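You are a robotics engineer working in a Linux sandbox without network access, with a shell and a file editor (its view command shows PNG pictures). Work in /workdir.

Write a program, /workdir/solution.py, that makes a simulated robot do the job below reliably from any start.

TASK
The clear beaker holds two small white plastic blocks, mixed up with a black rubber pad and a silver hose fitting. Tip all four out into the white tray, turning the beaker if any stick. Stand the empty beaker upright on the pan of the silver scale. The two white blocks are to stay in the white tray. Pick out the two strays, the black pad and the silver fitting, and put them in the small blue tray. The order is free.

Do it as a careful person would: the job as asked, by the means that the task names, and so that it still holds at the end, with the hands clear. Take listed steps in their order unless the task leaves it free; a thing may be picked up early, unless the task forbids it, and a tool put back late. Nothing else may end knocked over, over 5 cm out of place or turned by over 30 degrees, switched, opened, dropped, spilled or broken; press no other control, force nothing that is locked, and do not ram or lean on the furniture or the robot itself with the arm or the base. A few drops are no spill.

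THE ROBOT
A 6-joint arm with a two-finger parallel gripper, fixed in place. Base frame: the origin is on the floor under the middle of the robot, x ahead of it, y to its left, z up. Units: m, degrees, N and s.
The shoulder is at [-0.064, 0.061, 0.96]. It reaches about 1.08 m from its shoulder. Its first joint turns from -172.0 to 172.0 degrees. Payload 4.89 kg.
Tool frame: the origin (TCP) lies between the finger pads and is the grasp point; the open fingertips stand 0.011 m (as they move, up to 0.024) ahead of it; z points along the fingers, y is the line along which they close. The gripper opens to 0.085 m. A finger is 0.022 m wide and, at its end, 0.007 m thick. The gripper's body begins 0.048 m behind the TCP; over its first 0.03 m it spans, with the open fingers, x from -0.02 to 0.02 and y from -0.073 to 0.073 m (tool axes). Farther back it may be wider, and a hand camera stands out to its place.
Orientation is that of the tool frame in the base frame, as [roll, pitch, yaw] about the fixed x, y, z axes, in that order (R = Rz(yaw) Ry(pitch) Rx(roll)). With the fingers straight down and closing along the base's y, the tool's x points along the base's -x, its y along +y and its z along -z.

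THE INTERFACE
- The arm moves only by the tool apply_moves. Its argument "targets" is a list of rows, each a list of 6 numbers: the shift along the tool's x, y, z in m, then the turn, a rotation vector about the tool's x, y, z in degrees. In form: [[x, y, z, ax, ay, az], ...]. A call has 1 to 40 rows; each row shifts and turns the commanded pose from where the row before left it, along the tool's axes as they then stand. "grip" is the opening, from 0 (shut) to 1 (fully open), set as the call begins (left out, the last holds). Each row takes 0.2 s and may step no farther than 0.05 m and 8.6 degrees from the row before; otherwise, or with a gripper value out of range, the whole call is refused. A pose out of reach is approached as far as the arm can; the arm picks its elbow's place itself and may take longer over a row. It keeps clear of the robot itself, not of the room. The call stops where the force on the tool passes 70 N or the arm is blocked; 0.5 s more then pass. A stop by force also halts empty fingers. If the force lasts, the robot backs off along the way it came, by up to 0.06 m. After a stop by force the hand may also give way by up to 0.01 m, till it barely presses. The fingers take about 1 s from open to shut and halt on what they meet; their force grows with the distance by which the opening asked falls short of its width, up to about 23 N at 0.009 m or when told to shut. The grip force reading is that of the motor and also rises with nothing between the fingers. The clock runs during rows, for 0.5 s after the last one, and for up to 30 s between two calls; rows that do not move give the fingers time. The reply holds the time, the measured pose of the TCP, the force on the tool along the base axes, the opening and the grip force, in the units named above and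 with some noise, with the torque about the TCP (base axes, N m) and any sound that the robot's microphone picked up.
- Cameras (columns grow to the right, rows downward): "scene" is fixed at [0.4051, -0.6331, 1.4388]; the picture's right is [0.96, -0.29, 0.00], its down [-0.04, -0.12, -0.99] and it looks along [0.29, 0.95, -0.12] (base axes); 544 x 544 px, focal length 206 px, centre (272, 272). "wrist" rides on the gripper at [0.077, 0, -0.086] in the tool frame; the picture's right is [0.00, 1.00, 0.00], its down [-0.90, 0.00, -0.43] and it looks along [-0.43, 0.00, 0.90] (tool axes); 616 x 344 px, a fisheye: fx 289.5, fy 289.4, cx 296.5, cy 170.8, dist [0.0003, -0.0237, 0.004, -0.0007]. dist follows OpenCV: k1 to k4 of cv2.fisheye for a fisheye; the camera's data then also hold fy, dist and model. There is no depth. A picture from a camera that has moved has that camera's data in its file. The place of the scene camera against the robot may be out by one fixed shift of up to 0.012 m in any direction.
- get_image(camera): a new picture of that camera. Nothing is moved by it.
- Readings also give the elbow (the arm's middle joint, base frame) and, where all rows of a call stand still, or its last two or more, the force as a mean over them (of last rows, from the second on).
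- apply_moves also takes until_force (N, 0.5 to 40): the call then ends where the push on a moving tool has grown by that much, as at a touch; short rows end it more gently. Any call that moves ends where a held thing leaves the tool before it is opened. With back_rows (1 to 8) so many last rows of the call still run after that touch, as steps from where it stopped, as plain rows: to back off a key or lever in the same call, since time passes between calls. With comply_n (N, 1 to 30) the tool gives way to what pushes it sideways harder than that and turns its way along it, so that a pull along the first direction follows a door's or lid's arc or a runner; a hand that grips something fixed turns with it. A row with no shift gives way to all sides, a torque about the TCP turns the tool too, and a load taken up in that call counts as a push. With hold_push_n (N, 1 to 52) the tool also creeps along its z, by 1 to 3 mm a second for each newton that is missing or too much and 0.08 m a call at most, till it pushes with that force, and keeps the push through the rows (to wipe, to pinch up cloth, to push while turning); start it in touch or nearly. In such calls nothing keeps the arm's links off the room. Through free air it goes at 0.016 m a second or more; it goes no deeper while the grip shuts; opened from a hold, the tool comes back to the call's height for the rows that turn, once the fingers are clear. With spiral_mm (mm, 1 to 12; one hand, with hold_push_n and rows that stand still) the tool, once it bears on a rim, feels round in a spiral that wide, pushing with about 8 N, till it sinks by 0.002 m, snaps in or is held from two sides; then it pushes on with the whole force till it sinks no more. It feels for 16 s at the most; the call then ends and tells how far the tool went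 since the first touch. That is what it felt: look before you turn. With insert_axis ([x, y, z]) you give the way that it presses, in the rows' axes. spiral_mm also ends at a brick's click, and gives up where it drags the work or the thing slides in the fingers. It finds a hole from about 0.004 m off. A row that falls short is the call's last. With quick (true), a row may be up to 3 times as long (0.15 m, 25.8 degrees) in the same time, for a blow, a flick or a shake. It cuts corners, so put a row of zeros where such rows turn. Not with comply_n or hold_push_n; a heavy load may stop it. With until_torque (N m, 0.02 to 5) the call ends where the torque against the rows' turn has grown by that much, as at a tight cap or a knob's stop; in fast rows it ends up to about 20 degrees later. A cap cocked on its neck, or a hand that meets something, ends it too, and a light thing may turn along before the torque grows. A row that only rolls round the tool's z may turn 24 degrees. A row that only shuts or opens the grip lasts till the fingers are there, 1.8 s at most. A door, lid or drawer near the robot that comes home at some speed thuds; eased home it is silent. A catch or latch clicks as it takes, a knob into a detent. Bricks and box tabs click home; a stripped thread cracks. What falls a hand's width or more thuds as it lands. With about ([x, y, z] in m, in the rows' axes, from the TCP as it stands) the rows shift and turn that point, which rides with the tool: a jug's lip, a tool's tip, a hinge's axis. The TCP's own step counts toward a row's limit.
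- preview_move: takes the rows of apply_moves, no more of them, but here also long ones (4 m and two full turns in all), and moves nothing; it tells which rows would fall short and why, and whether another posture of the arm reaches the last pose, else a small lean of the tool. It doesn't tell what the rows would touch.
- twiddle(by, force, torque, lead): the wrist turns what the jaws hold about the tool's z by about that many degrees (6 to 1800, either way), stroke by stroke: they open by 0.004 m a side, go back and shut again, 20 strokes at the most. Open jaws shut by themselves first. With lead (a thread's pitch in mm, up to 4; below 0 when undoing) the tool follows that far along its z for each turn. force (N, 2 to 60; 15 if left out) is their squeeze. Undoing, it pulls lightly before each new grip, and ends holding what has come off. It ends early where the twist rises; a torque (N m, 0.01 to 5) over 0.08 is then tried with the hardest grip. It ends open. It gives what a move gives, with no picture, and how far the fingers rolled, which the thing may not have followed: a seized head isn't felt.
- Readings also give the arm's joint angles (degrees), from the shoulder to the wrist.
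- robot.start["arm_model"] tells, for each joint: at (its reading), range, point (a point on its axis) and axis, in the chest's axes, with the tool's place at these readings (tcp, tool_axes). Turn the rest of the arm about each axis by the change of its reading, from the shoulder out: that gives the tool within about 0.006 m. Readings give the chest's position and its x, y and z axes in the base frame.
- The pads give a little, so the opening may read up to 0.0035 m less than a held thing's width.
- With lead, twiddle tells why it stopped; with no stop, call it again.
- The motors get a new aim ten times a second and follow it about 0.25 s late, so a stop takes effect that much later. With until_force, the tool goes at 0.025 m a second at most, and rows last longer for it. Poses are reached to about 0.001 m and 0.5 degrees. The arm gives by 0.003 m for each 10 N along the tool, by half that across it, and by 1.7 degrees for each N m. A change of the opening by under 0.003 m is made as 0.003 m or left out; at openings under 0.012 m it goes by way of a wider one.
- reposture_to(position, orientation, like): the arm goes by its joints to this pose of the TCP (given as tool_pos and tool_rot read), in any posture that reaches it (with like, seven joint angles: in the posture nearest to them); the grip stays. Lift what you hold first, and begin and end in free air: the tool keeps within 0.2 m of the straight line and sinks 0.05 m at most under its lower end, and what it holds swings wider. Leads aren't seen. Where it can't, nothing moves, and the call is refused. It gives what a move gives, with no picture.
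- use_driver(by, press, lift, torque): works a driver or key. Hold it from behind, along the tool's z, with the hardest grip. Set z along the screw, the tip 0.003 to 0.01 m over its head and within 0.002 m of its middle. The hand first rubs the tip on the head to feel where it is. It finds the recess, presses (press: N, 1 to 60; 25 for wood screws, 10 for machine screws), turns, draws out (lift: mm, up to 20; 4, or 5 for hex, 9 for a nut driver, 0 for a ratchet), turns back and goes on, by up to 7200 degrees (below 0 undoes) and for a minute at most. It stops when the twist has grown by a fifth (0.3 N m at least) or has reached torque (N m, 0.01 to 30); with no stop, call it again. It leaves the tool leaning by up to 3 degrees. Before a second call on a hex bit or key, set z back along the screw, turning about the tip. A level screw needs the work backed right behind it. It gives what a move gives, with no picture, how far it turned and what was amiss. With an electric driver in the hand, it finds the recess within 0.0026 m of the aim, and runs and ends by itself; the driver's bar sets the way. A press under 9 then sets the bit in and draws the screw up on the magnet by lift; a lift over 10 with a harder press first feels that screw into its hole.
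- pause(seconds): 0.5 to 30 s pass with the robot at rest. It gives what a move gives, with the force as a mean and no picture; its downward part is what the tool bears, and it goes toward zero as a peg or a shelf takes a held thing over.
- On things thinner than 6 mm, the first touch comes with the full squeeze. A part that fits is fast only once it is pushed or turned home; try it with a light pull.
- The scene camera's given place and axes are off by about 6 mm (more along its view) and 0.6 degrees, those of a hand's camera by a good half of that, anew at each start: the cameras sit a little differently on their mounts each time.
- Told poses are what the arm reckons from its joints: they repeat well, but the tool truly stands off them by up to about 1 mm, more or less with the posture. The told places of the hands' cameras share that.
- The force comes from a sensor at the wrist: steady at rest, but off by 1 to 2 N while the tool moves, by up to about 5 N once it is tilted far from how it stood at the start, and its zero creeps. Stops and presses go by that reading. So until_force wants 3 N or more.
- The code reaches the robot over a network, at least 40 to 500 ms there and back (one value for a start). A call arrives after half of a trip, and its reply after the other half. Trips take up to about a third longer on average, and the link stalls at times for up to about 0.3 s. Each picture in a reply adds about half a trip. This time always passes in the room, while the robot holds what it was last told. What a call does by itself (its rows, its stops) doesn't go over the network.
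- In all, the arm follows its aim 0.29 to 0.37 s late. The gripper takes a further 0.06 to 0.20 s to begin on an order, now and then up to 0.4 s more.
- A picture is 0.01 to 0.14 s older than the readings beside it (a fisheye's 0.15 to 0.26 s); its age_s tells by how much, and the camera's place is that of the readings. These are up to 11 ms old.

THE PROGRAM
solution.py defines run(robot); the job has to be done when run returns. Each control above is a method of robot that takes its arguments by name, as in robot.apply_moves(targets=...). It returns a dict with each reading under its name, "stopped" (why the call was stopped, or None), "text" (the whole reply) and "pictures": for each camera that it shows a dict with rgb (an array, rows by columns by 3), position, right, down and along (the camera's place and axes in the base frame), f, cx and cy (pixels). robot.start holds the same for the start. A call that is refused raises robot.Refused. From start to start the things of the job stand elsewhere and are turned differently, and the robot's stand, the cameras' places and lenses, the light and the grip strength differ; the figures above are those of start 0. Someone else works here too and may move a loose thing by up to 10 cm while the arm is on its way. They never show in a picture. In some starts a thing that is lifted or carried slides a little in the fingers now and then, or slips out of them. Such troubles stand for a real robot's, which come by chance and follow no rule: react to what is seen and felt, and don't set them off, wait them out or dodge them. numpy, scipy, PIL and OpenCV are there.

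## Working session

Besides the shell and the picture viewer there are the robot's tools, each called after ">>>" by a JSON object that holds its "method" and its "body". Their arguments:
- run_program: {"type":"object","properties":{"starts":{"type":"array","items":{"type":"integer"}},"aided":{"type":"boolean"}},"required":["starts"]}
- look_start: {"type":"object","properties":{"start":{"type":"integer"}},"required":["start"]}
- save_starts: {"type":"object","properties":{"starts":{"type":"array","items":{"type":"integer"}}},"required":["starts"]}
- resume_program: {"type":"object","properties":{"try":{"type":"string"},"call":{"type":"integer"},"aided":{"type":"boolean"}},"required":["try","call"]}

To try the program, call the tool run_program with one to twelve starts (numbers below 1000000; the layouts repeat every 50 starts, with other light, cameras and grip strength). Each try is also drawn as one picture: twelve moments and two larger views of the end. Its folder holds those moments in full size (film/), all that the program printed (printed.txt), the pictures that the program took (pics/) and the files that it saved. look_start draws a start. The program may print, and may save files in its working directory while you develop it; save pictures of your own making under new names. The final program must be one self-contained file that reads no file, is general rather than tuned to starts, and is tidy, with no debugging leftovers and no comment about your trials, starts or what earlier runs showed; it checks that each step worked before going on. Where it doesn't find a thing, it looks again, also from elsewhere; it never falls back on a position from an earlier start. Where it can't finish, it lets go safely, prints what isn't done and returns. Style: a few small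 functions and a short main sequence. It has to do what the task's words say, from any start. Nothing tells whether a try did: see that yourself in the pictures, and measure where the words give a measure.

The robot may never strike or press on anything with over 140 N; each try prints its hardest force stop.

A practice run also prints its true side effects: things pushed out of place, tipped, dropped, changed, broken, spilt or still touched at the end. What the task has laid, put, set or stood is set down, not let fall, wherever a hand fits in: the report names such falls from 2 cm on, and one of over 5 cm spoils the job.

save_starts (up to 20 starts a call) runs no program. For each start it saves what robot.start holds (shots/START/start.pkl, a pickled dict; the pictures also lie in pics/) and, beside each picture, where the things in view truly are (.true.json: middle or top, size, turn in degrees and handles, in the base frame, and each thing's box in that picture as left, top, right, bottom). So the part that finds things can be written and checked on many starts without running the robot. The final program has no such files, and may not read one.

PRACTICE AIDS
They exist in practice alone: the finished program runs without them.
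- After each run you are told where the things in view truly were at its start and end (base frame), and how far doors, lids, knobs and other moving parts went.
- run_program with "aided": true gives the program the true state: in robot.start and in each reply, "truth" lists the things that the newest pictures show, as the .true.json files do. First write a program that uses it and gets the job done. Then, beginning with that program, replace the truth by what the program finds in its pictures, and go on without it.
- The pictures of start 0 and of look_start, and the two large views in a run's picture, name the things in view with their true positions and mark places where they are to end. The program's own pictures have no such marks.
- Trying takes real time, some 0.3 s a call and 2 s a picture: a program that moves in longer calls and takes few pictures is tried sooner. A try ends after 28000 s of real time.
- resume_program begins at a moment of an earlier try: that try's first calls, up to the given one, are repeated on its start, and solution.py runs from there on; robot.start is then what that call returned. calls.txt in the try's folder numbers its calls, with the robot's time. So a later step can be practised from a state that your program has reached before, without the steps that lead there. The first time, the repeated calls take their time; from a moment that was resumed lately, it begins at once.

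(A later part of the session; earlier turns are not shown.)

View /workdir/tmp/a.jpg

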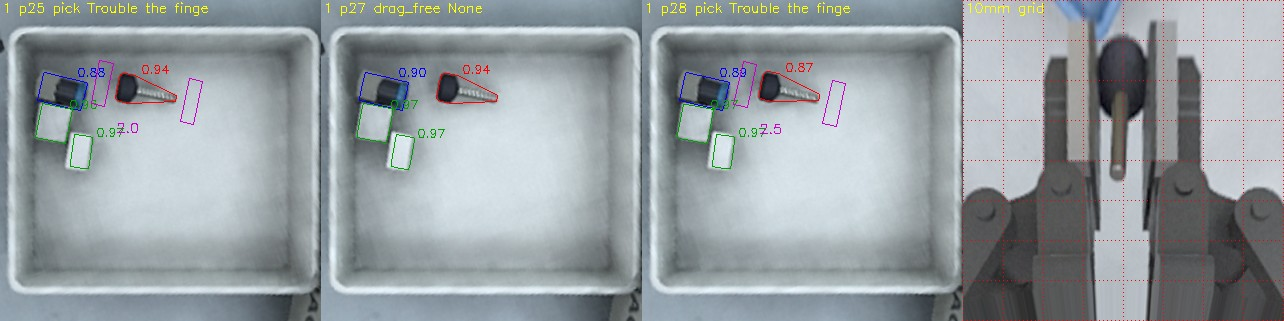

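```bash
cd /workdir && ls && cat build.sh && cat src/a_arm.py src/b_see.py
```

```text
base.py
build.sh
dev.py
ev.py
exp1.py
exp2.py
exp3.py
harness.py
kin.py
lsheet.py
pics
runs
see.py
sheet.py
shots
solution.py
src
start0
t2.py
t_close.py
t_drag.py
t_hand.py
t_land.py
t_parts.py
t_survey.py
t_survey2.py
tab.py
tmp
#!/bin/bash
# build.sh final | dev | assist
cd /workdir; cat src/[a-z]_*.py > solution.py
[ "$1" = dev ] && { echo "ASSIST=False" >> solution.py; cat harness.py >> solution.py; }
[ "$1" = assist ] && { echo "ASSIST=True" >> solution.py; cat harness.py >> solution.py; }
python -c "import solution" && wc -l solution.py
"""Tip a beaker out into the white tray, stand it on the scale and move the two strays to the blue tray.

Spots on the bench are complex numbers x + iy in the base frame; lengths are in m, angles in degrees.
"""
from collections import namedtuple

import cv2
import numpy as np
from scipy import ndimage, optimize
from scipy.spatial.transform import Rotation

BENCH = 0.8
PAN = BENCH + 0.018
TRAY_FLOOR = BENCH + 0.004
OPEN = 0.085
CAMERA = (0.0768, 0, -0.0859)

# The tool leans from straight down toward its heading; at roll 0 the camera trails behind it.
Pose = namedtuple("Pose", "spot z heading lean roll", defaults=(0, 0))


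class Trouble(Exception):
    """A step did not work."""


def cis(angle):
    return np.exp(1j * np.radians(angle))


def wrap(angle, period=360):
    return (angle + period / 2) % period - period / 2


def frame(pose):
    turn = Rotation.from_euler("ZYZ", [pose.heading, 180 - pose.lean, pose.roll], degrees=True)
    return np.array([pose.spot.real, pose.spot.imag, pose.z]), turn


def placing(point, pose):
    """The tool pose that brings a point of the tool frame, not the TCP, to the pose's place."""
    x, y, z = frame(pose)[1].apply(point)
    return pose._replace(spot=pose.spot - complex(x, y), z=pose.z - z)


def raised(pose, height):
    return pose._replace(z=pose.z + height)


# ---------------------------------------------------------------- moving

class Arm:
    def __init__(self, robot):
        self.robot, self.reading = robot, robot.start
        self.column = complex(*robot.start["arm_model"]["point"][0][:2])
        self.shoulder = robot.start["chest position"][2]
        (x, y, z), joints = robot.start["tool_pos"], robot.start["joint angles"]
        heading = self.bearing(complex(x, y))
        self.pose = Pose(complex(x, y), z, heading, 0, heading + joints[-1] - joints[0])

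    @property
    def width(self):
        return self.reading["width"]

    def measured(self):
        return np.array(self.reading["tool_pos"]), Rotation.from_euler("xyz", self.reading["tool_rot"], degrees=True)

    def bearing(self, spot):
        return np.angle(spot - self.column, deg=True)

    def radius(self, spot):
        return abs(spot - self.column)

    def least_lean(self, poses):
        """The first of these poses at which the arm is not stretched straight."""
        for pose in poses:
            wrist = placing((0, 0, 0.242), pose)
            if np.hypot(self.radius(wrist.spot) - 0.1, wrist.z - self.shoulder) < 0.8:
                return pose
        raise Trouble("it is out of reach")

    def path(self, poses, pace):
        """Small steps through the poses, on arcs round the robot's column."""
        def polar(pose):
            return np.array([self.radius(pose.spot), self.bearing(pose.spot), *pose[1:]])
        steps = [self.pose]
        for pose in poses:
            a, b = polar(steps[-1]), polar(pose)
            d = abs(b - a)
            length = np.linalg.norm([d[0], max(a[0], b[0]) * np.radians(d[1]), d[2]])
            count = int(max(length / 0.04, d[3:].sum() / 7.5) / pace) + 1
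            steps += [Pose(self.column + r * cis(t), *rest) for r, t, *rest in np.linspace(a, b, count + 1)[1:]]
        return steps

    def follow(self, steps, **options):
        """Runs the steps and tells whether the tool got to the last one."""
        frames = [self.measured(), *map(frame, steps)]
        rows = [[*r.inv().apply(q - p).tolist(), *(r.inv() * s).as_rotvec(degrees=True).tolist()]
                for (p, r), (q, s) in zip(frames, frames[1:])]
        for first in range(0, len(rows), 40):
            self.reading = self.robot.apply_moves(targets=rows[first:first + 40], **options)
            if self.reading["stopped"]:
                break
        position, turn = self.measured()
        misses = [np.linalg.norm(p - position) + 0.3 * (turn.inv() * r).magnitude() for p, r in frames[1:]]
        arrived = not self.reading["stopped"] and misses[-1] < 0.015
        nearest = steps[int(np.argmin(misses))]
        self.pose = steps[-1] if arrived else nearest._replace(spot=complex(*position[:2]), z=position[2])
        return arrived

    def go(self, *poses, pace=1.0):
        if not self.follow(self.path(poses, pace)):
            raise Trouble(self.reading["stopped"] or "the arm fell short")

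    def feel(self, pose, pace=0.07):
        """Creeps toward the pose; False if a touch ended the move."""
        return self.follow(self.path([pose], pace), until_force=4)

    def travel(self, pose, height=0.97):
        """Up to a clear height, across and down."""
        self.go(*(p._replace(z=max(p.z, height)) for p in (self.pose, pose)), pose)

    def grip(self, width):
        self.reading = self.robot.apply_moves(targets=[[0] * 6], grip=float(np.clip(width / OPEN, 0, 1)))

    def picture(self):
        self.reading = self.robot.apply_moves(targets=[[0] * 6])
        return self.robot.get_image(camera="wrist")["pictures"]["wrist"]


# ---------------------------------------------------------------- seeing

def smooth(image, sigma):
    return cv2.GaussianBlur(image, (0, 0), sigma)


def disc(radius):
    size = 2 * round(radius) + 1
    return cv2.getStructuringElement(cv2.MORPH_ELLIPSE, (size, size))


class View:
    """A picture of the hand camera; shift corrects the camera's place, clear marks the usable pixels."""

    def __init__(self, picture, shift, clear=None):
        self.lens, self.rgb, self.clear = picture, picture["rgb"].astype(np.float32), clear
        self.axes = np.array([picture["right"], picture["down"], picture["along"]])
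        self.origin = np.array(picture["position"]) + shift @ self.axes

    def pixels(self, points):
        x, y, z = np.moveaxis((points - self.origin) @ self.axes.T, -1, 0)
        r = np.hypot(x, y) + 1e-9
        angle = np.arctan2(r, z)
        scale = angle * np.polyval([*self.lens["dist"][::-1], 1], np.minimum(angle, 1.5) ** 2) / r
        return np.float32([self.lens["cx"] + self.lens["f"] * scale * x, self.lens["cy"] + self.lens["fy"] * scale * y])

    def flat(self, points):
        """The colours at a grid of points, and which of the points are in view."""
        u, v = self.pixels(points)
        rgb = cv2.remap(self.rgb, u, v, cv2.INTER_CUBIC, borderMode=cv2.BORDER_REPLICATE).clip(0, 255)
        return rgb, cv2.remap(np.float32(self.clear), u, v, cv2.INTER_LINEAR) > 0.99


def finger_mask(light):
    dark = ndimage.binary_opening(light < 0.6 * np.median(light[150:190, 150:450]), iterations=2)
    labels = ndimage.label(dark)[0]
    return ndimage.binary_fill_holes(dark & np.isin(labels, labels[-1]))


def fingertip(light, mask, columns):
    """The pixel of a fingertip's inner corner; the columns run outward over that finger."""
    def fall(profile):
        drops = np.maximum(-np.diff(profile), 0) ** 2 + 1e-9
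        return np.average(np.arange(len(drops)) + 0.5, weights=drops)
    light, mask = light[:, columns], mask[:, columns]
    top = np.argmax(mask.sum(1) >= 8)
    row = top - 5 + fall(light[top - 5:top + 6, np.flatnonzero(mask[top + 1])[2:-2]].mean(1))
    rows = np.arange(top + 4, top + 22)
    inner = [k - 4 + fall(light[r, k - 4:k + 5]) for r, k in zip(rows, np.argmax(mask[rows], 1))]
    return columns[0] + (columns[1] - columns[0]) * np.polyval(np.polyfit(rows, inner, 1), row), row


def calibrate(pictures, position, turn):
    """The camera's shift on its mount and its free pixels, from the open fingers in these pictures."""
    light = smooth(np.float32(np.max([p["rgb"].mean(2) for p in pictures], 0)), 0.7)
    mask = finger_mask(light)
    middle = round(pictures[-1]["cx"])
    seen = np.transpose([fingertip(light, mask, middle + side * np.arange(60, 140)) for side in (-1, 1)])
    tips = position + turn.apply([[0.009, -OPEN / 2, 0.011], [0.009, OPEN / 2, 0.011]])
    fit = optimize.least_squares(lambda s: np.float64(View(pictures[-1], s - 0.1).pixels(tips) - seen).ravel(),
                                 np.full(3, 0.1), diff_step=1e-3)
    return fit.x - 0.1, ~ndimage.binary_dilation(mask, iterations=3)
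```

```bash
cd /workdir && cat src/c_shapes.py src/d_parts.py src/e_eye.py
```

```text
# Features of a flattened picture. Those with a direction are complex numbers along the normal;
# where its sign means nothing, the normal is squared.

def shade(rgb):
    return np.log(rgb.mean(2) + 20)


def blueness(rgb):
    return (rgb[..., 2] - rgb[..., 0]) / (rgb[..., 2] + rgb[..., 0] + 30)


def slope(image, cell, faint):
    image = smooth(image, max(0.8, 0.0007 / cell))
    rise = (cv2.Sobel(image, -1, 1, 0) + 1j * cv2.Sobel(image, -1, 0, 1)) / 8
    return rise / np.hypot(abs(rise), faint)


def lines(image, cell, width):
    """Bright lines up to this wide."""
    image = smooth(image, max(0.5, 0.15 * width / cell))
    thin = cv2.morphologyEx(image, cv2.MORPH_TOPHAT, disc(max(2, width / cell)))
    thin = smooth(thin, max(0.8, 0.3 * width / cell))
    xx, yy, xy = (cv2.Sobel(thin, -1, *order) for order in ((2, 0), (0, 2), (1, 1)))
    normal = yy - xx - 2j * xy
    return normal / (abs(normal) + 1e-6) * thin ** 2 / (thin ** 2 + 0.03 ** 2) * (xx + yy < 0)


def patches(image, cell, width, low, high):
    """Patches up to this wide, from 0 where they stand out by low to 1 where they do by high."""
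    image = smooth(image, max(0.6, 0.0005 / cell))
    size = 2 * round(width / cell / 2) + 1
    return np.clip((cv2.morphologyEx(image, cv2.MORPH_TOPHAT, np.ones((size, size))) - low) / (high - low), 0, 1)


FEATURES = {  # name: (power of the normal, function of the picture and its cell size)
    "pale": (0, lambda rgb, cell: (rgb.min(2) > 70) & (np.ptp(rgb, axis=2) < 0.3 * rgb.max(2))),
    "blue": (0, lambda rgb, cell: (blueness(rgb) > 0.18) & (rgb[..., 2] > 100)),
    "black": (0, lambda rgb, cell: patches(-shade(rgb), cell, 0.024, 0.3, 0.8)),
    "collar": (0, lambda rgb, cell: patches(blueness(rgb), cell, 0.016, 0.1, 0.25)),
    "button": (0, lambda rgb, cell: patches(-shade(rgb), cell, 0.024, 0.05, 0.3)),
    "display": (0, lambda rgb, cell: patches((2 * rgb[..., 1] + 60) / (rgb[..., 0] + rgb[..., 2] + 60), cell, 0.04, 0.02, 0.05)),
    "bright edge": (1, lambda rgb, cell: slope(shade(rgb), cell, 0.005)),
    "dark edge": (1, lambda rgb, cell: slope(-shade(rgb), cell, 0.04)),
    "edge": (2, lambda rgb, cell: slope(shade(rgb), cell, 0.012) ** 2),
    "blue edge": (1, lambda rgb, cell: slope(blueness(rgb), cell, 0.02)),
    "dark line": (2, lambda rgb, cell: lines(-shade(rgb), cell, 0.004)),
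    "bright line": (2, lambda rgb, cell: lines(shade(rgb), cell, 0.005)),
}


def outline(length, width, radius, centre=0):
    """Points round a rectangle with rounded corners, and their inward normals."""
    a, b, points, normals = length / 2 - radius, width / 2 - radius, [], []
    for k, corner in enumerate([a + 1j * b, -a + 1j * b, -a - 1j * b, a - 1j * b]):
        arc = cis(90 * (k + np.linspace(0, 1, int(radius / 0.0007) + 1, endpoint=False)))
        side, out = np.arange(0, 2 * (a, b)[k % 2], 0.001), 1j ** (k + 1)
        points += [corner + radius * arc, corner + out * (radius + 1j * side)]
        normals += [-arc, np.full(len(side), -out)]
    return centre + np.concatenate(points), np.concatenate(normals)


def area(length, width, radius=0, centre=0):
    """Points that fill a rectangle with rounded corners; their normals mean nothing."""
    step = max(0.001, min(length, width) / 16)
    x, y = np.meshgrid(*(np.linspace(step - size, size - step, round(size / step)) / 2 for size in (length, width)))
    inside = np.hypot(np.maximum(abs(x) - length / 2 + radius, 0), np.maximum(abs(y) - width / 2 + radius, 0)) <= radius
    return centre + (x + 1j * y)[inside], np.ones(inside.sum())


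# A shape lies at a height over its ground, looks the same again after a turn by its period, and shows
# each of its cues: (feature, points, normals, the mean support that counts as full).
Shape = namedtuple("Shape", "name height period cues body", defaults=[None])
Found = namedtuple("Found", "spot yaw score shape ground", defaults=[BENCH])

BEAKER = Shape("beaker", 0.094, 1, [
    ("dark line", *outline(0.069, 0.069, 0.0345), 1), ("pale", *area(0.069, 0.069, 0.0345), 0.6)])
WHITE_TRAY = Shape("white tray", 0.035, 180, [
    ("bright line", *outline(0.136, 0.116, 0.008), 1), ("pale", *area(0.136, 0.116), 0.75)])
BLUE_TRAY = Shape("blue tray", 0.012, 180, [
    ("blue edge", *outline(0.06, 0.1, 0.008), 1), ("blue", *area(0.06, 0.1), 0.6)])
SCALE = Shape("scale", 0.018, 360, [
    ("edge", *outline(0.167, 0.217, 0.018), 1), ("pale", *area(0.167, 0.217), 0.75),
    ("display", *area(0.06, 0.024, 0, -0.086j), 0.5), ("button", *area(0.016, 0.016, 0.008, 0.055 - 0.086j), 0.5)])


def evidence(views, features, centre, count, cell, z):
    """Feature maps of a level square round the centre, each point taken from its nearest views."""
    steps = np.arange(-count, count + 1) * cell
    x, y = np.meshgrid(centre.real + steps, centre.imag + steps)
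    points = np.dstack([x, y, np.full_like(x, z)])
    sums, weights = dict.fromkeys(features, 0), 1e-9
    for view in views:
        rgb, seen = view.flat(points)
        weight = ndimage.minimum_filter(seen, 5) / np.sum((points - view.origin) ** 2, -1) ** 6
        weights = weights + weight
        for name in features:
            sums[name] = sums[name] + weight * FEATURES[name][1](rgb, cell)
    return x + 1j * y, {name: np.complex64(sums[name] / weights) for name in features}


def turned(cue, yaw, cell):
    feature, points, normals, full = cue
    return points * cis(yaw) / cell, (normals * cis(yaw)) ** FEATURES[feature][0] / (len(points) * full)


def score_map(maps, shape, yaw, cell, margin):
    score = 1
    for cue in shape.cues:
        offsets, weights = turned(cue, yaw, cell)
        kernel = np.zeros((2 * margin + 1, 2 * margin + 1), np.complex64)
        np.add.at(kernel, (np.int32(offsets.imag + margin + 0.5), np.int32(offsets.real + margin + 0.5)), weights)
        support = sum(cv2.filter2D(part(maps[cue[0]]).copy(), -1, smooth(part(kernel).copy(), 0.6))
                      for part in (np.real, np.imag) if part(kernel).any())
        score = score * np.clip(support, 0, 1)
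    return score


def refine(maps, shape, column, row, yaw, cell):
    """The best pose near this one (in cells and degrees), and its score."""
    def misfit(pose):
        score = 1
        for cue in shape.cues:
            offsets, weights = turned(cue, pose[2], cell)
            values = ndimage.map_coordinates(maps[cue[0]], [pose[1] + offsets.imag, pose[0] + offsets.real], order=1)
            score *= np.clip(np.vdot(weights, values).real, 0, 1)
        return -score
    start = np.array([column, row, yaw], float)
    fit = optimize.minimize(misfit, start, method="Nelder-Mead",
                            options={"initial_simplex": [start, *(start + np.diag([1, 1, 2]))], "xatol": 0.05})
    return *fit.x, -fit.fun


def match(views, shape, centre, radius, cell, ground=BENCH, allowed=lambda spots: True):
    """The likeliest places of a shape within the radius round the centre, the best first."""
    size = max(abs(cue[1]).max() for cue in shape.cues)
    margin = int(size / cell) + 3
    spots, maps = evidence(views, {cue[0] for cue in shape.cues}, centre, int(radius / cell) + margin, cell,
                           ground + shape.height)
    best, yaws, within = np.zeros(spots.shape), np.zeros(spots.shape), (abs(spots - centre) < radius) & allowed(spots)
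    for yaw in np.arange(0, shape.period, np.clip(0.4 / size, 3, 12)):
        score = score_map(maps, shape, yaw, cell, margin) * within
        yaws[score > best], best = yaw, np.maximum(best, score)
    peaks = sorted(np.argwhere((best == ndimage.maximum_filter(best, margin)) & (best > 0)), key=lambda p: -best[tuple(p)])
    fits = [refine(maps, shape, column, row, yaws[row, column], cell) for row, column in peaks[:6]]
    return sorted((Found(spots[0, 0] + cell * complex(x, y), yaw, score, shape, ground) for x, y, yaw, score in fits),
                  key=lambda found: -found.score)


# The small parts, lying and standing. The x of a lying stray runs along its axis.
ROUND = area(0.014, 0.014, 0.007)
FITTING = [
    Shape("fitting", 0.007, 360, [("collar", *area(0.003, 0.012, 0, 0.01), 0.6), ("black", *area(0.01, 0.011, 0, 0.003), 0.8),
                                  ("dark edge", *outline(0.014, 0.0125, 0.001, 0.0045), 1)], area(0.023, 0.015)[0]),
    Shape("fitting", 0.023, 1, [("collar", *area(0.013, 0.013, 0.0065), 1)], area(0.016, 0.016, 0.008)[0])]
PAD = [
    Shape("pad", 0.006, 360, [("black", *area(0.008, 0.013, 0.002), 1), ("dark edge", *outline(0.009, 0.014, 0.002), 1),
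                              ("edge", *outline(0.02, 0.004, 0.001, 0.0155), 0.6)],
          np.r_[area(0.01, 0.015, 0.002)[0], area(0.021, 0.004, 0, 0.015)[0]]),
    Shape("pad", 0.009, 1, [("black", *ROUND, 1.1), ("dark edge", *outline(0.014, 0.014, 0.007), 1.2)], area(0.015, 0.015, 0.0075)[0])]
BLOCK = [
    Shape("block", height, 180, [("bright edge", *outline(*size, 0.0005), 1), ("pale", *area(*size), 1)], area(*size)[0])
    for height, size in ((0.010, (0.018, 0.016)), (0.017, (0.017, 0.010)))]
INSIDE = 0.066 + 0.056j


def footprint(part):
    return part.spot + part.shape.body * cis(part.yaw)


def box_distance(points, half):
    """How far points lie outside a box round the origin; below 0 inside it."""
    x, y = abs(points.real) - half.real, abs(points.imag) - half.imag
    return np.hypot(np.maximum(x, 0), np.maximum(y, 0)) + np.minimum(np.maximum(x, y), 0)


def room_in(tray, points):
    return -box_distance((points - tray.spot) / cis(tray.yaw), INSIDE)


def parts_in(view, tray):
    """The fitting, the pad and the blocks, as far as they show in the white tray."""
    parts = []
    for shapes, count, least in ((FITTING, 1, 0.35), (PAD, 1, 0.4), (BLOCK, 2, 0.55)):
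        found = [f for shape in shapes for f in match([view], shape, tray.spot, 0.085, 0.0006, TRAY_FLOOR,
                                                      lambda spots: room_in(tray, spots) > 0.002)]
        for part in sorted(found, key=lambda f: -f.score):
            free = all(abs(footprint(other) - part.spot).min() > 0.002 for other in parts)
            if count and part.score > least and free and room_in(tray, footprint(part)).min() > -0.004:
                parts.append(part)
                count -= 1
    return parts


# ---------------------------------------------------------------- choosing a grip

Grip = namedtuple("Grip", "merit spot angle width opening")


def grips(part, obstacles):
    """Ways to pinch a part from above; the merit is about the room that the fingers have."""
    body = footprint(part) - part.spot
    for angle in part.yaw + np.arange(0, 180, 6):
        own, others = body / cis(angle), (obstacles - part.spot) / cis(angle)
        skew = abs(np.sin(np.radians(2 * (angle - part.yaw)))) if part.shape.period > 1 else 0
        for aside in np.linspace(-0.012, 0.012, 17):
            between, held = (own.real[abs(own.imag - aside) < reach] for reach in (0.0125, 0.005))
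            if not len(held) or np.ptp(held) < max(0.011, 0.9 * np.ptp(between)):
                continue
            middle, width = complex((between.min() + between.max()) / 2, aside), np.ptp(between)
            for gap in (0.002, 0.003, 0.0045):
                room = box_distance(others - middle, complex(width / 2 + gap + 0.007, 0.011)).min(initial=1)
                merit = min(room, gap) + 0.1 * min(room, 0.01) - 0.1 * abs(aside) - 0.15 * (width - 0.014) - 0.002 * skew
                yield Grip(merit, part.spot + middle * cis(angle), angle, width, width + 2 * gap)


def obstacles_for(part, parts, tray):
    walls = tray.spot + outline(2 * INSIDE.real - 0.002, 2 * INSIDE.imag - 0.002, 0.004)[0] * cis(tray.yaw)
    return np.concatenate([walls, *(footprint(other) for other in parts if other is not part)])


def best_slide(part, obstacles, tray):
    """The shift that leaves most room for the fingers, rather along the part's axis and clear of the others."""
    def room(way, half):
        return box_distance((obstacles - part.spot - way) / cis(part.yaw), half).min()

    def worth(way):
        rolling = abs((way / abs(way) / cis(part.yaw)).imag) if part.shape.period > 1 else 0
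        scraping = min(0, *(room(share * way, 0.011 + 0.007j) for share in (0.3, 0.6)))
        outside = min(0, room_in(tray, footprint(part) + way).min() - 0.006)
        return min(room(way, 0.012 + 0.019j), 0.007) + 0.4 * scraping + 5 * outside - 0.005 * rolling - 0.04 * abs(way)
    return max(np.outer([0.015, 0.025, 0.035, 0.05], cis(part.yaw + np.arange(0, 360, 15))).ravel(), key=worth)


# ---------------------------------------------------------------- finding things

# A viewpoint: the camera's height over the thing, the tool's roll and least lean, and how far the thing is to the side.
Viewpoint = namedtuple("Viewpoint", "height roll lean aside", defaults=(0, 0, 0))
SURE = 0.45


class Eye:
    """Looks with the hand camera and keeps where the things were last seen."""

    def __init__(self, arm):
        self.arm, self.places = arm, {}
        self.shift = self.clear = None

    def view(self):
        picture, clear = self.arm.picture(), self.clear.copy()
        if self.arm.width < OPEN - 0.005:
            clear[185:] = False
        if 0.05 < self.arm.width < OPEN - 0.005:
            clear[:, round(picture["cx"]) - 100:round(picture["cx"]) + 100] = False
        return View(picture, self.shift, clear)

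    def sweep(self, bearings):
        """Pictures of the room in front of the robot, from high up."""
        arm, pictures = self.arm, []
        arm.grip(OPEN)
        for bearing in sorted(bearings, reverse=bool(arm.bearing(arm.pose.spot) > np.mean(bearings))):
            arm.travel(Pose(arm.column + 0.45 * cis(bearing), BENCH + 0.4, bearing, 5), BENCH + 0.3)
            pictures.append(arm.picture())
        if self.shift is None:
            self.shift, self.clear = calibrate(pictures, *arm.measured())
        return [View(picture, self.shift, self.clear) for picture in pictures]

    def look(self, spot, z, viewpoint):
        def pose(lean):
            heading = self.arm.bearing(spot) + (10 if viewpoint.roll else 0)
            ahead = viewpoint.height * np.tan(np.radians(lean + 18 * np.cos(np.radians(viewpoint.roll))))
            camera = spot + (1j * viewpoint.aside - ahead) * cis(heading)
            return placing(CAMERA, Pose(camera, z + viewpoint.height, heading, lean, viewpoint.roll))
        self.arm.travel(self.arm.least_lean(map(pose, range(viewpoint.lean, 56, 5))))
        return self.view()

    def locate(self, shape, viewpoints):
        """Where a thing is now: looks where it was, then from the other viewpoints, and follows it if it has moved."""
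        for viewpoint in viewpoints:
            for _ in range(3):
                guess, ground = self.places[shape.name].spot, self.places[shape.name].ground
                self.last = self.look(guess, ground + shape.height, viewpoint)
                found = match([self.last], shape, guess, 0.13, 0.0015, ground)
                if not found or found[0].score < SURE * 0.6:
                    break
                self.places[shape.name] = found[0]
                if abs(found[0].spot - guess) < 0.025:
                    if found[0].score > SURE:
                        return found[0]
                    break
        raise Trouble(f"the {shape.name} is not where it was")

    def survey(self, shapes):
        """Finds the shapes in a sweep, and makes sure of each from close by."""
        views = self.sweep(range(-75, 76, 25))
        for shape in shapes:
            for guess in match(views, shape, self.arm.column, 1.1, 0.003)[:3]:
                self.places[shape.name] = guess
                try:
                    self.locate(shape, [Viewpoint(0.3)])
                    break
                except Trouble:
                    del self.places[shape.name]
            else:
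                raise Trouble(f"the {shape.name} was not found")
```

```bash
cd /workdir && cat src/f_beaker.py src/g_strays.py src/h_main.py harness.py
```

```text
# ---------------------------------------------------------------- the beaker

SLANT = 55  # the tool's lean while it holds the beaker upright
OVER_BEAKER = [Viewpoint(0.16), Viewpoint(0.25), Viewpoint(0.25, aside=0.1)]


def on_beaker(point, height):
    """A point of the held beaker in the tool frame; it is given from the middle of the base, x away from the hand."""
    return frame(Pose(0j, 0, 0, SLANT))[1].inv().apply([point.real + 0.004, point.imag, height - 0.066])


def beaker_at(arm, spot, z):
    """The pose that holds the beaker upright there, turned aside as far as the elbow needs."""
    for heading in arm.bearing(spot) - np.arange(15, 101, 5):
        if arm.radius(spot - 0.248 * cis(heading)) > 0.335:
            break
    return placing(on_beaker(0, 0), Pose(spot, z, heading, SLANT))


def past_beaker(arm, spot):
    """Viewpoints that show a spot beside the held beaker, the nearer one first."""
    side = np.sign(arm.bearing(arm.pose.spot) - arm.bearing(spot)) or 1
    return [Viewpoint(0.3, aside=0.22 * side), Viewpoint(0.3, aside=-0.22 * side)]


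def slide_in_hand(arm, eye):
    """Makes sure that the dark edge of the beaker's base shows where it should."""
    view, (position, turn) = eye.view(), arm.measured()
    heights = np.arange(-0.007, 0.0111, 0.0005)
    arcs = [turn.apply([on_beaker(point, z) for point in 0.0335 * cis(np.linspace(135, 225, 25))]) for z in heights]
    light = shade(view.flat(position + np.array(arcs))[0])
    depth = np.percentile(np.minimum(light[:-8], light[8:]) - light[4:-4], 65, axis=1).max()
    if depth < 0.3:
        raise Trouble("the beaker has slid in the fingers")
    return float(depth)


def take_beaker(arm, eye):
    arm.grip(OPEN)
    beaker = eye.locate(BEAKER, OVER_BEAKER)
    hold = beaker_at(arm, beaker.spot, beaker.ground)
    before = placing((0, 0, 0.05), hold)
    arm.go(Pose(beaker.spot - 0.05 * cis(hold.heading), beaker.ground + 0.135, hold.heading, 30), before)
    if not arm.feel(hold, 0.12):
        arm.go(before)
        raise Trouble("a finger touched something beside the beaker")
    arm.grip(0)
    if not 0.06 < arm.width < 0.076:
        raise Trouble("the fingers missed the beaker")
    arm.go(raised(hold, 0.085), pace=0.5)
    slide_in_hand(arm, eye)


def stand_beaker(arm, eye, spot, ground):
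    """Lowers the beaker till it touches, however it has slid in the fingers, and lets go."""
    down = beaker_at(arm, spot, ground)
    arm.travel(raised(down, 0.06), 1.03 if abs(arm.pose.spot - spot) > 0.1 else 0)
    if arm.feel(raised(down, -0.028), 0.08):
        raise Trouble("the beaker did not touch down")
    arm.grip(OPEN)
    eye.places["beaker"] = eye.places["beaker"]._replace(spot=spot, ground=ground)
    back = placing((0, 0, 0.06), arm.pose)
    arm.go(back, raised(back, 0.08)._replace(lean=30))


def pour(arm, eye, steepest):
    """Tips the beaker over its far lip, with the lip as low in the white tray as the rim allows."""
    if arm.width > 0.08:
        take_beaker(arm, eye)
    spot = eye.locate(WHITE_TRAY, past_beaker(arm, eye.places["white tray"].spot)).spot
    heading = arm.bearing(spot) - 105

    def tipped(tilt, lift=0.0):
        z = max(0.063 + 0.095 * cis(tilt).real, 0.018, 0.018 + 0.0018 * (tilt - 120))
        lip = spot + np.interp(tilt, [105, 135], [-0.005, -0.02]) * cis(heading)
        return placing(on_beaker(0.035, 0.095), Pose(lip, BENCH + z + lift, heading, SLANT - tilt))
    arm.travel(tipped(SLANT, 0.035), 1.0)
    slide_in_hand(arm, eye)
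    arm.go(*map(tipped, (70, 85, 100)), pace=0.6)
    arm.go(*map(tipped, range(105, steepest + 1, 5)), pace=0.06)
    arm.go(tipped(steepest, 0.03), tipped(105, 0.06), tipped(80, 0.05), tipped(SLANT, 0.07))


def weigh(arm, eye):
    if arm.width > 0.08:
        take_beaker(arm, eye)
    scale = eye.locate(SCALE, past_beaker(arm, eye.places["scale"].spot))
    pan = scale.spot + 0.017j * cis(scale.yaw)
    stand_beaker(arm, eye, pan, PAN)
    if abs(eye.locate(BEAKER, OVER_BEAKER).spot - pan) > 0.03:
        raise Trouble("the beaker is off the middle of the pan")


# ---------------------------------------------------------------- the strays

TIP = 0.0235  # how far the nearly shut fingertips stand ahead of the TCP
OVERHEAD = [Viewpoint(0.18, 180, 20), Viewpoint(0.24, 180, 25), Viewpoint(0.32)]
OVER_BLUE = [Viewpoint(0.2, 180, 20), Viewpoint(0.28, 180, 20)]


def pointing_down(arm, eye, spot, angle, height):
    """The fingertips at a height over the spot, closing along the angle, the camera toward the bench's free front."""
    heading = arm.bearing(spot)
    away = heading + np.clip(wrap(eye.places["scale"].yaw + 90 - heading), -60, 60)
    roll = heading - away + wrap(away - angle - 90, 180)
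    return arm.least_lean(placing((0, 0, TIP), Pose(spot, height, heading, lean, roll)) for lean in range(0, 31, 3))


def lower(arm, pose, opening):
    """Brings the fingers down from above; tells how much too early they touched."""
    arm.travel(raised(pose, 0.05), 0.93)
    arm.grip(opening)
    arm.go(raised(pose, 0.034), pace=0.5)
    arm.feel(pose)
    return arm.pose.z - pose.z


def pick(arm, eye, grip, floor):
    low = pointing_down(arm, eye, grip.spot, grip.angle, floor + 0.0015)
    if lower(arm, low, grip.opening) > 0.004:
        raise Trouble("the fingers did not get down beside a stray")
    arm.grip(0)
    if not max(0.006, grip.width - 0.007) < arm.width < grip.width + 0.002:
        arm.grip(arm.width + 0.006)
        raise Trouble("the fingers did not close on a stray alone")
    arm.go(raised(low, 0.05), pace=0.4)


def drag_free(arm, eye, part, parts, tray):
    """Lays the shut fingertips on a part that has no room round it, and slides it to free floor."""
    way = best_slide(part, obstacles_for(part, parts, tray), tray)
    spot, limit = (part.spot - tray.spot) / cis(tray.yaw), INSIDE - (0.011 + 0.014j)
    spot = complex(np.clip(spot.real, -limit.real, limit.real), np.clip(spot.imag, -limit.imag, limit.imag))
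    if lower(arm, pointing_down(arm, eye, tray.spot + spot * cis(tray.yaw), tray.yaw, TRAY_FLOOR + 0.003), 0) > 0:
        arm.follow(arm.path([arm.pose._replace(spot=arm.pose.spot + way)], 0.06), hold_push_n=3)
    arm.go(raised(arm.pose, 0.05))


def count_in_blue(view, tray):
    """The area of the blue tray's floor that is covered by something."""
    spots = tray.spot + np.add.outer(np.arange(-0.044, 0.0441, 0.001) * 1j, np.arange(-0.024, 0.0241, 0.001)) * cis(tray.yaw)
    rgb = view.flat(np.dstack([spots.real, spots.imag, np.full(spots.shape, TRAY_FLOOR + 0.005)]))[0]
    covered = (blueness(rgb) < 0.6 * np.median(blueness(rgb))) | (rgb[..., 2] < 0.45 * np.median(rgb[..., 2]))
    return ndimage.binary_opening(covered).sum() * 1e-6


def deliver(arm, eye, slot):
    tray = eye.locate(BLUE_TRAY, OVER_BLUE)
    covered = count_in_blue(eye.last, tray)
    along = 1j * cis(tray.yaw)
    spot = tray.spot + slot * along * np.sign((along / cis(arm.bearing(tray.spot))).real)

    def pose(lean):
        z = TRAY_FLOOR + 0.0015 + (cis(-lean) * (0.0085 + 0.011j)).real
        return placing((0, 0, TIP - 0.0085), Pose(spot, z, arm.bearing(spot) + 10, lean, 180))
    low = arm.least_lean(map(pose, range(20, 56, 5)))
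    arm.go(raised(low, 0.035))
    arm.feel(low)
    arm.grip(arm.width + 0.012)
    arm.go(placing((0, 0, 0.05), arm.pose), pace=0.5)
    arm.grip(OPEN)
    tray = eye.locate(BLUE_TRAY, OVER_BLUE)
    if count_in_blue(eye.last, tray) < covered + 60e-6:
        raise Trouble("a stray did not arrive in the blue tray")


def sort_strays(arm, eye):
    left, stuck = {"pad", "fitting"}, False
    for _ in range(10):
        arm.grip(OPEN)
        tray = eye.locate(WHITE_TRAY, OVERHEAD)
        parts = parts_in(eye.last, tray)
        choices = [(grip, part) for part in parts if part.shape.name in left
                   for grip in grips(part, obstacles_for(part, parts, tray))]
        if not choices:
            break
        grip, part = max(choices, key=lambda choice: choice[0].merit)
        try:
            if stuck or grip.merit < 0.0015:
                stuck = False
                drag_free(arm, eye, part, parts, tray)
            else:
                pick(arm, eye, grip, TRAY_FLOOR)
                deliver(arm, eye, 0.02 if len(left) == 2 else -0.02)
                left.remove(part.shape.name)
        except Trouble as trouble:
            print(trouble)
            stuck = True
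            arm.go(raised(arm.pose, 0.06))
            eye.view()
    if left:
        raise Trouble(f"left: {left}")


def let_go(arm, eye):
    if 0.05 < arm.width < 0.08:
        beaker = eye.places["beaker"]
        arm.go(raised(arm.pose, 0.03))
        stand_beaker(arm, eye, beaker.spot, beaker.ground)
    arm.go(raised(arm.pose, 0.08))
    arm.grip(OPEN)


def persist(step, arm, eye, *args):
    for tries_left in (2, 1, 0):
        try:
            return step(arm, eye, *args)
        except Trouble as trouble:
            print(trouble)
            let_go(arm, eye)
            if not tries_left:
                raise


def run(robot):
    arm = Arm(robot)
    eye = Eye(arm)
    try:
        eye.survey([BLUE_TRAY, SCALE, WHITE_TRAY, BEAKER])
        persist(pour, arm, eye, 135)
        persist(weigh, arm, eye)
        sort_strays(arm, eye)
    except Trouble as trouble:
        print("Not done:", trouble)
    arm.go(raised(arm.pose, 0.1))


# ======== dev harness (not part of the final program)
import pickle, sys, traceback
LOG=[];EV=[]
NAMES={'beaker':'lab beaker','white tray':'weighing tray','blue tray':'spacer tray','scale':'bench scale pan','pad':'spare clamp pad','fitting':'hose fitting','block':'guide block'}
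TRUE={}
def chain():
    f=sys._getframe(2);o=[]
    while f and f.f_code.co_name!='run':
        n=f.f_code.co_name
        if n[0] not in '<_': o.append(n)
        f=f.f_back
    return '/'.join(o[::-1])
def _note(r):
    for k,n in NAMES.items():
        for t in r.get('truth',[]):
            if t['name']==n and (k=='scale' or 'centre' in t):
                p=t.get('centre',t.get('top'));s=complex(p[0],p[1])
                if k=='scale': s-=.017j*cis(t['yaw'])
                TRUE[k]=(s,t['yaw'])
class _Robot:
    def __init__(s,r): s.r=r;s.start=r.start;s.Refused=r.Refused;s.last=r.start;s.n=0;_note(r.start)
    def apply_moves(s,**k):
        r=s.last=s.r.apply_moves(**k);s.n+=1
        EV.append(dict(kind='move',n=s.n,at=chain(),rows=len(k['targets']),opt={a:b for a,b in k.items() if a!='targets'},text=r['text'] if r['stopped'] or 'sound' in r['text'] else '',
            **{a:r[a] for a in('t','stopped','tool_pos','tool_rot','width','ft_force','joint angles')}))
        return r
    def get_image(s,camera):
        r=s.r.get_image(camera=camera);_note(r);s.n+=1;at=chain()
        LOG.append(dict(tag='fan' if 'sweep' in at else at,n=s.n,pic=r['pictures'][camera],truth=r.get('truth',[]),p=np.array(s.last['tool_pos']),
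            R=Rotation.from_euler('xyz',s.last['tool_rot'],degrees=True).as_matrix(),width=s.last['width'],t=s.last['t']))
        return r
    def __getattr__(s,a): return getattr(s.r,a)
def _spy(name):
    f=globals()[name]
    def _g(*a,**k):
        e=dict(kind=name,at=chain(),pic=len(LOG)-1,args=[x for x in a if isinstance(x,(Grip,Found,float,int,complex,str))]);EV.append(e)
        try: e['out']=out=f(*a,**k)
        except Trouble as t: e['out']='Trouble '+str(t);raise
        return out
    globals()[name]=_g
_match=match
def match(views,shape,centre,radius,*a,**k):
    out=_match(views,shape,centre,radius,*a,**k)
    if shape.name in('beaker','white tray','blue tray','scale'):
        T=TRUE.get(shape.name);e=dict(kind='match',name=shape.name,at=chain(),pic=len(LOG)-1,nviews=len(views),out=[f[:3] for f in out],true=T,centre=centre,args=a[:2]);EV.append(e)
        if ASSIST and T and (not out or abs(out[0].spot-T[0])>(.03 if len(views)>1 else .008) or (len(views)==1 and out[0].score<SURE)):
            e['assisted']=True;out=[Found(*T,.9,shape,a[1] if len(a)>1 else BENCH)]+out
    return out
for _n in('parts_in','pick','drag_free','deliver','take_beaker','pour','stand_beaker','calibrate','slide_in_hand','find_lost','set_into','count_in_blue'):
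    if _n in globals(): _spy(_n)
_run=run
def run(robot):
    try: _run(_Robot(robot))
    except Exception: traceback.print_exc(file=sys.stdout)
    finally:
        def plain(x):
            if isinstance(x,Found): return ('Found',*x[:3],x.shape.name,x.shape.height)
            if isinstance(x,Grip): return ('Grip',*x)
            if isinstance(x,dict): return {k:plain(v) for k,v in x.items()}
            if isinstance(x,(list,tuple)): return [plain(v) for v in x]
            return x
        pickle.dump(LOG,open('log.pkl','wb'));pickle.dump(plain(EV),open('ev.pkl','wb'))
```

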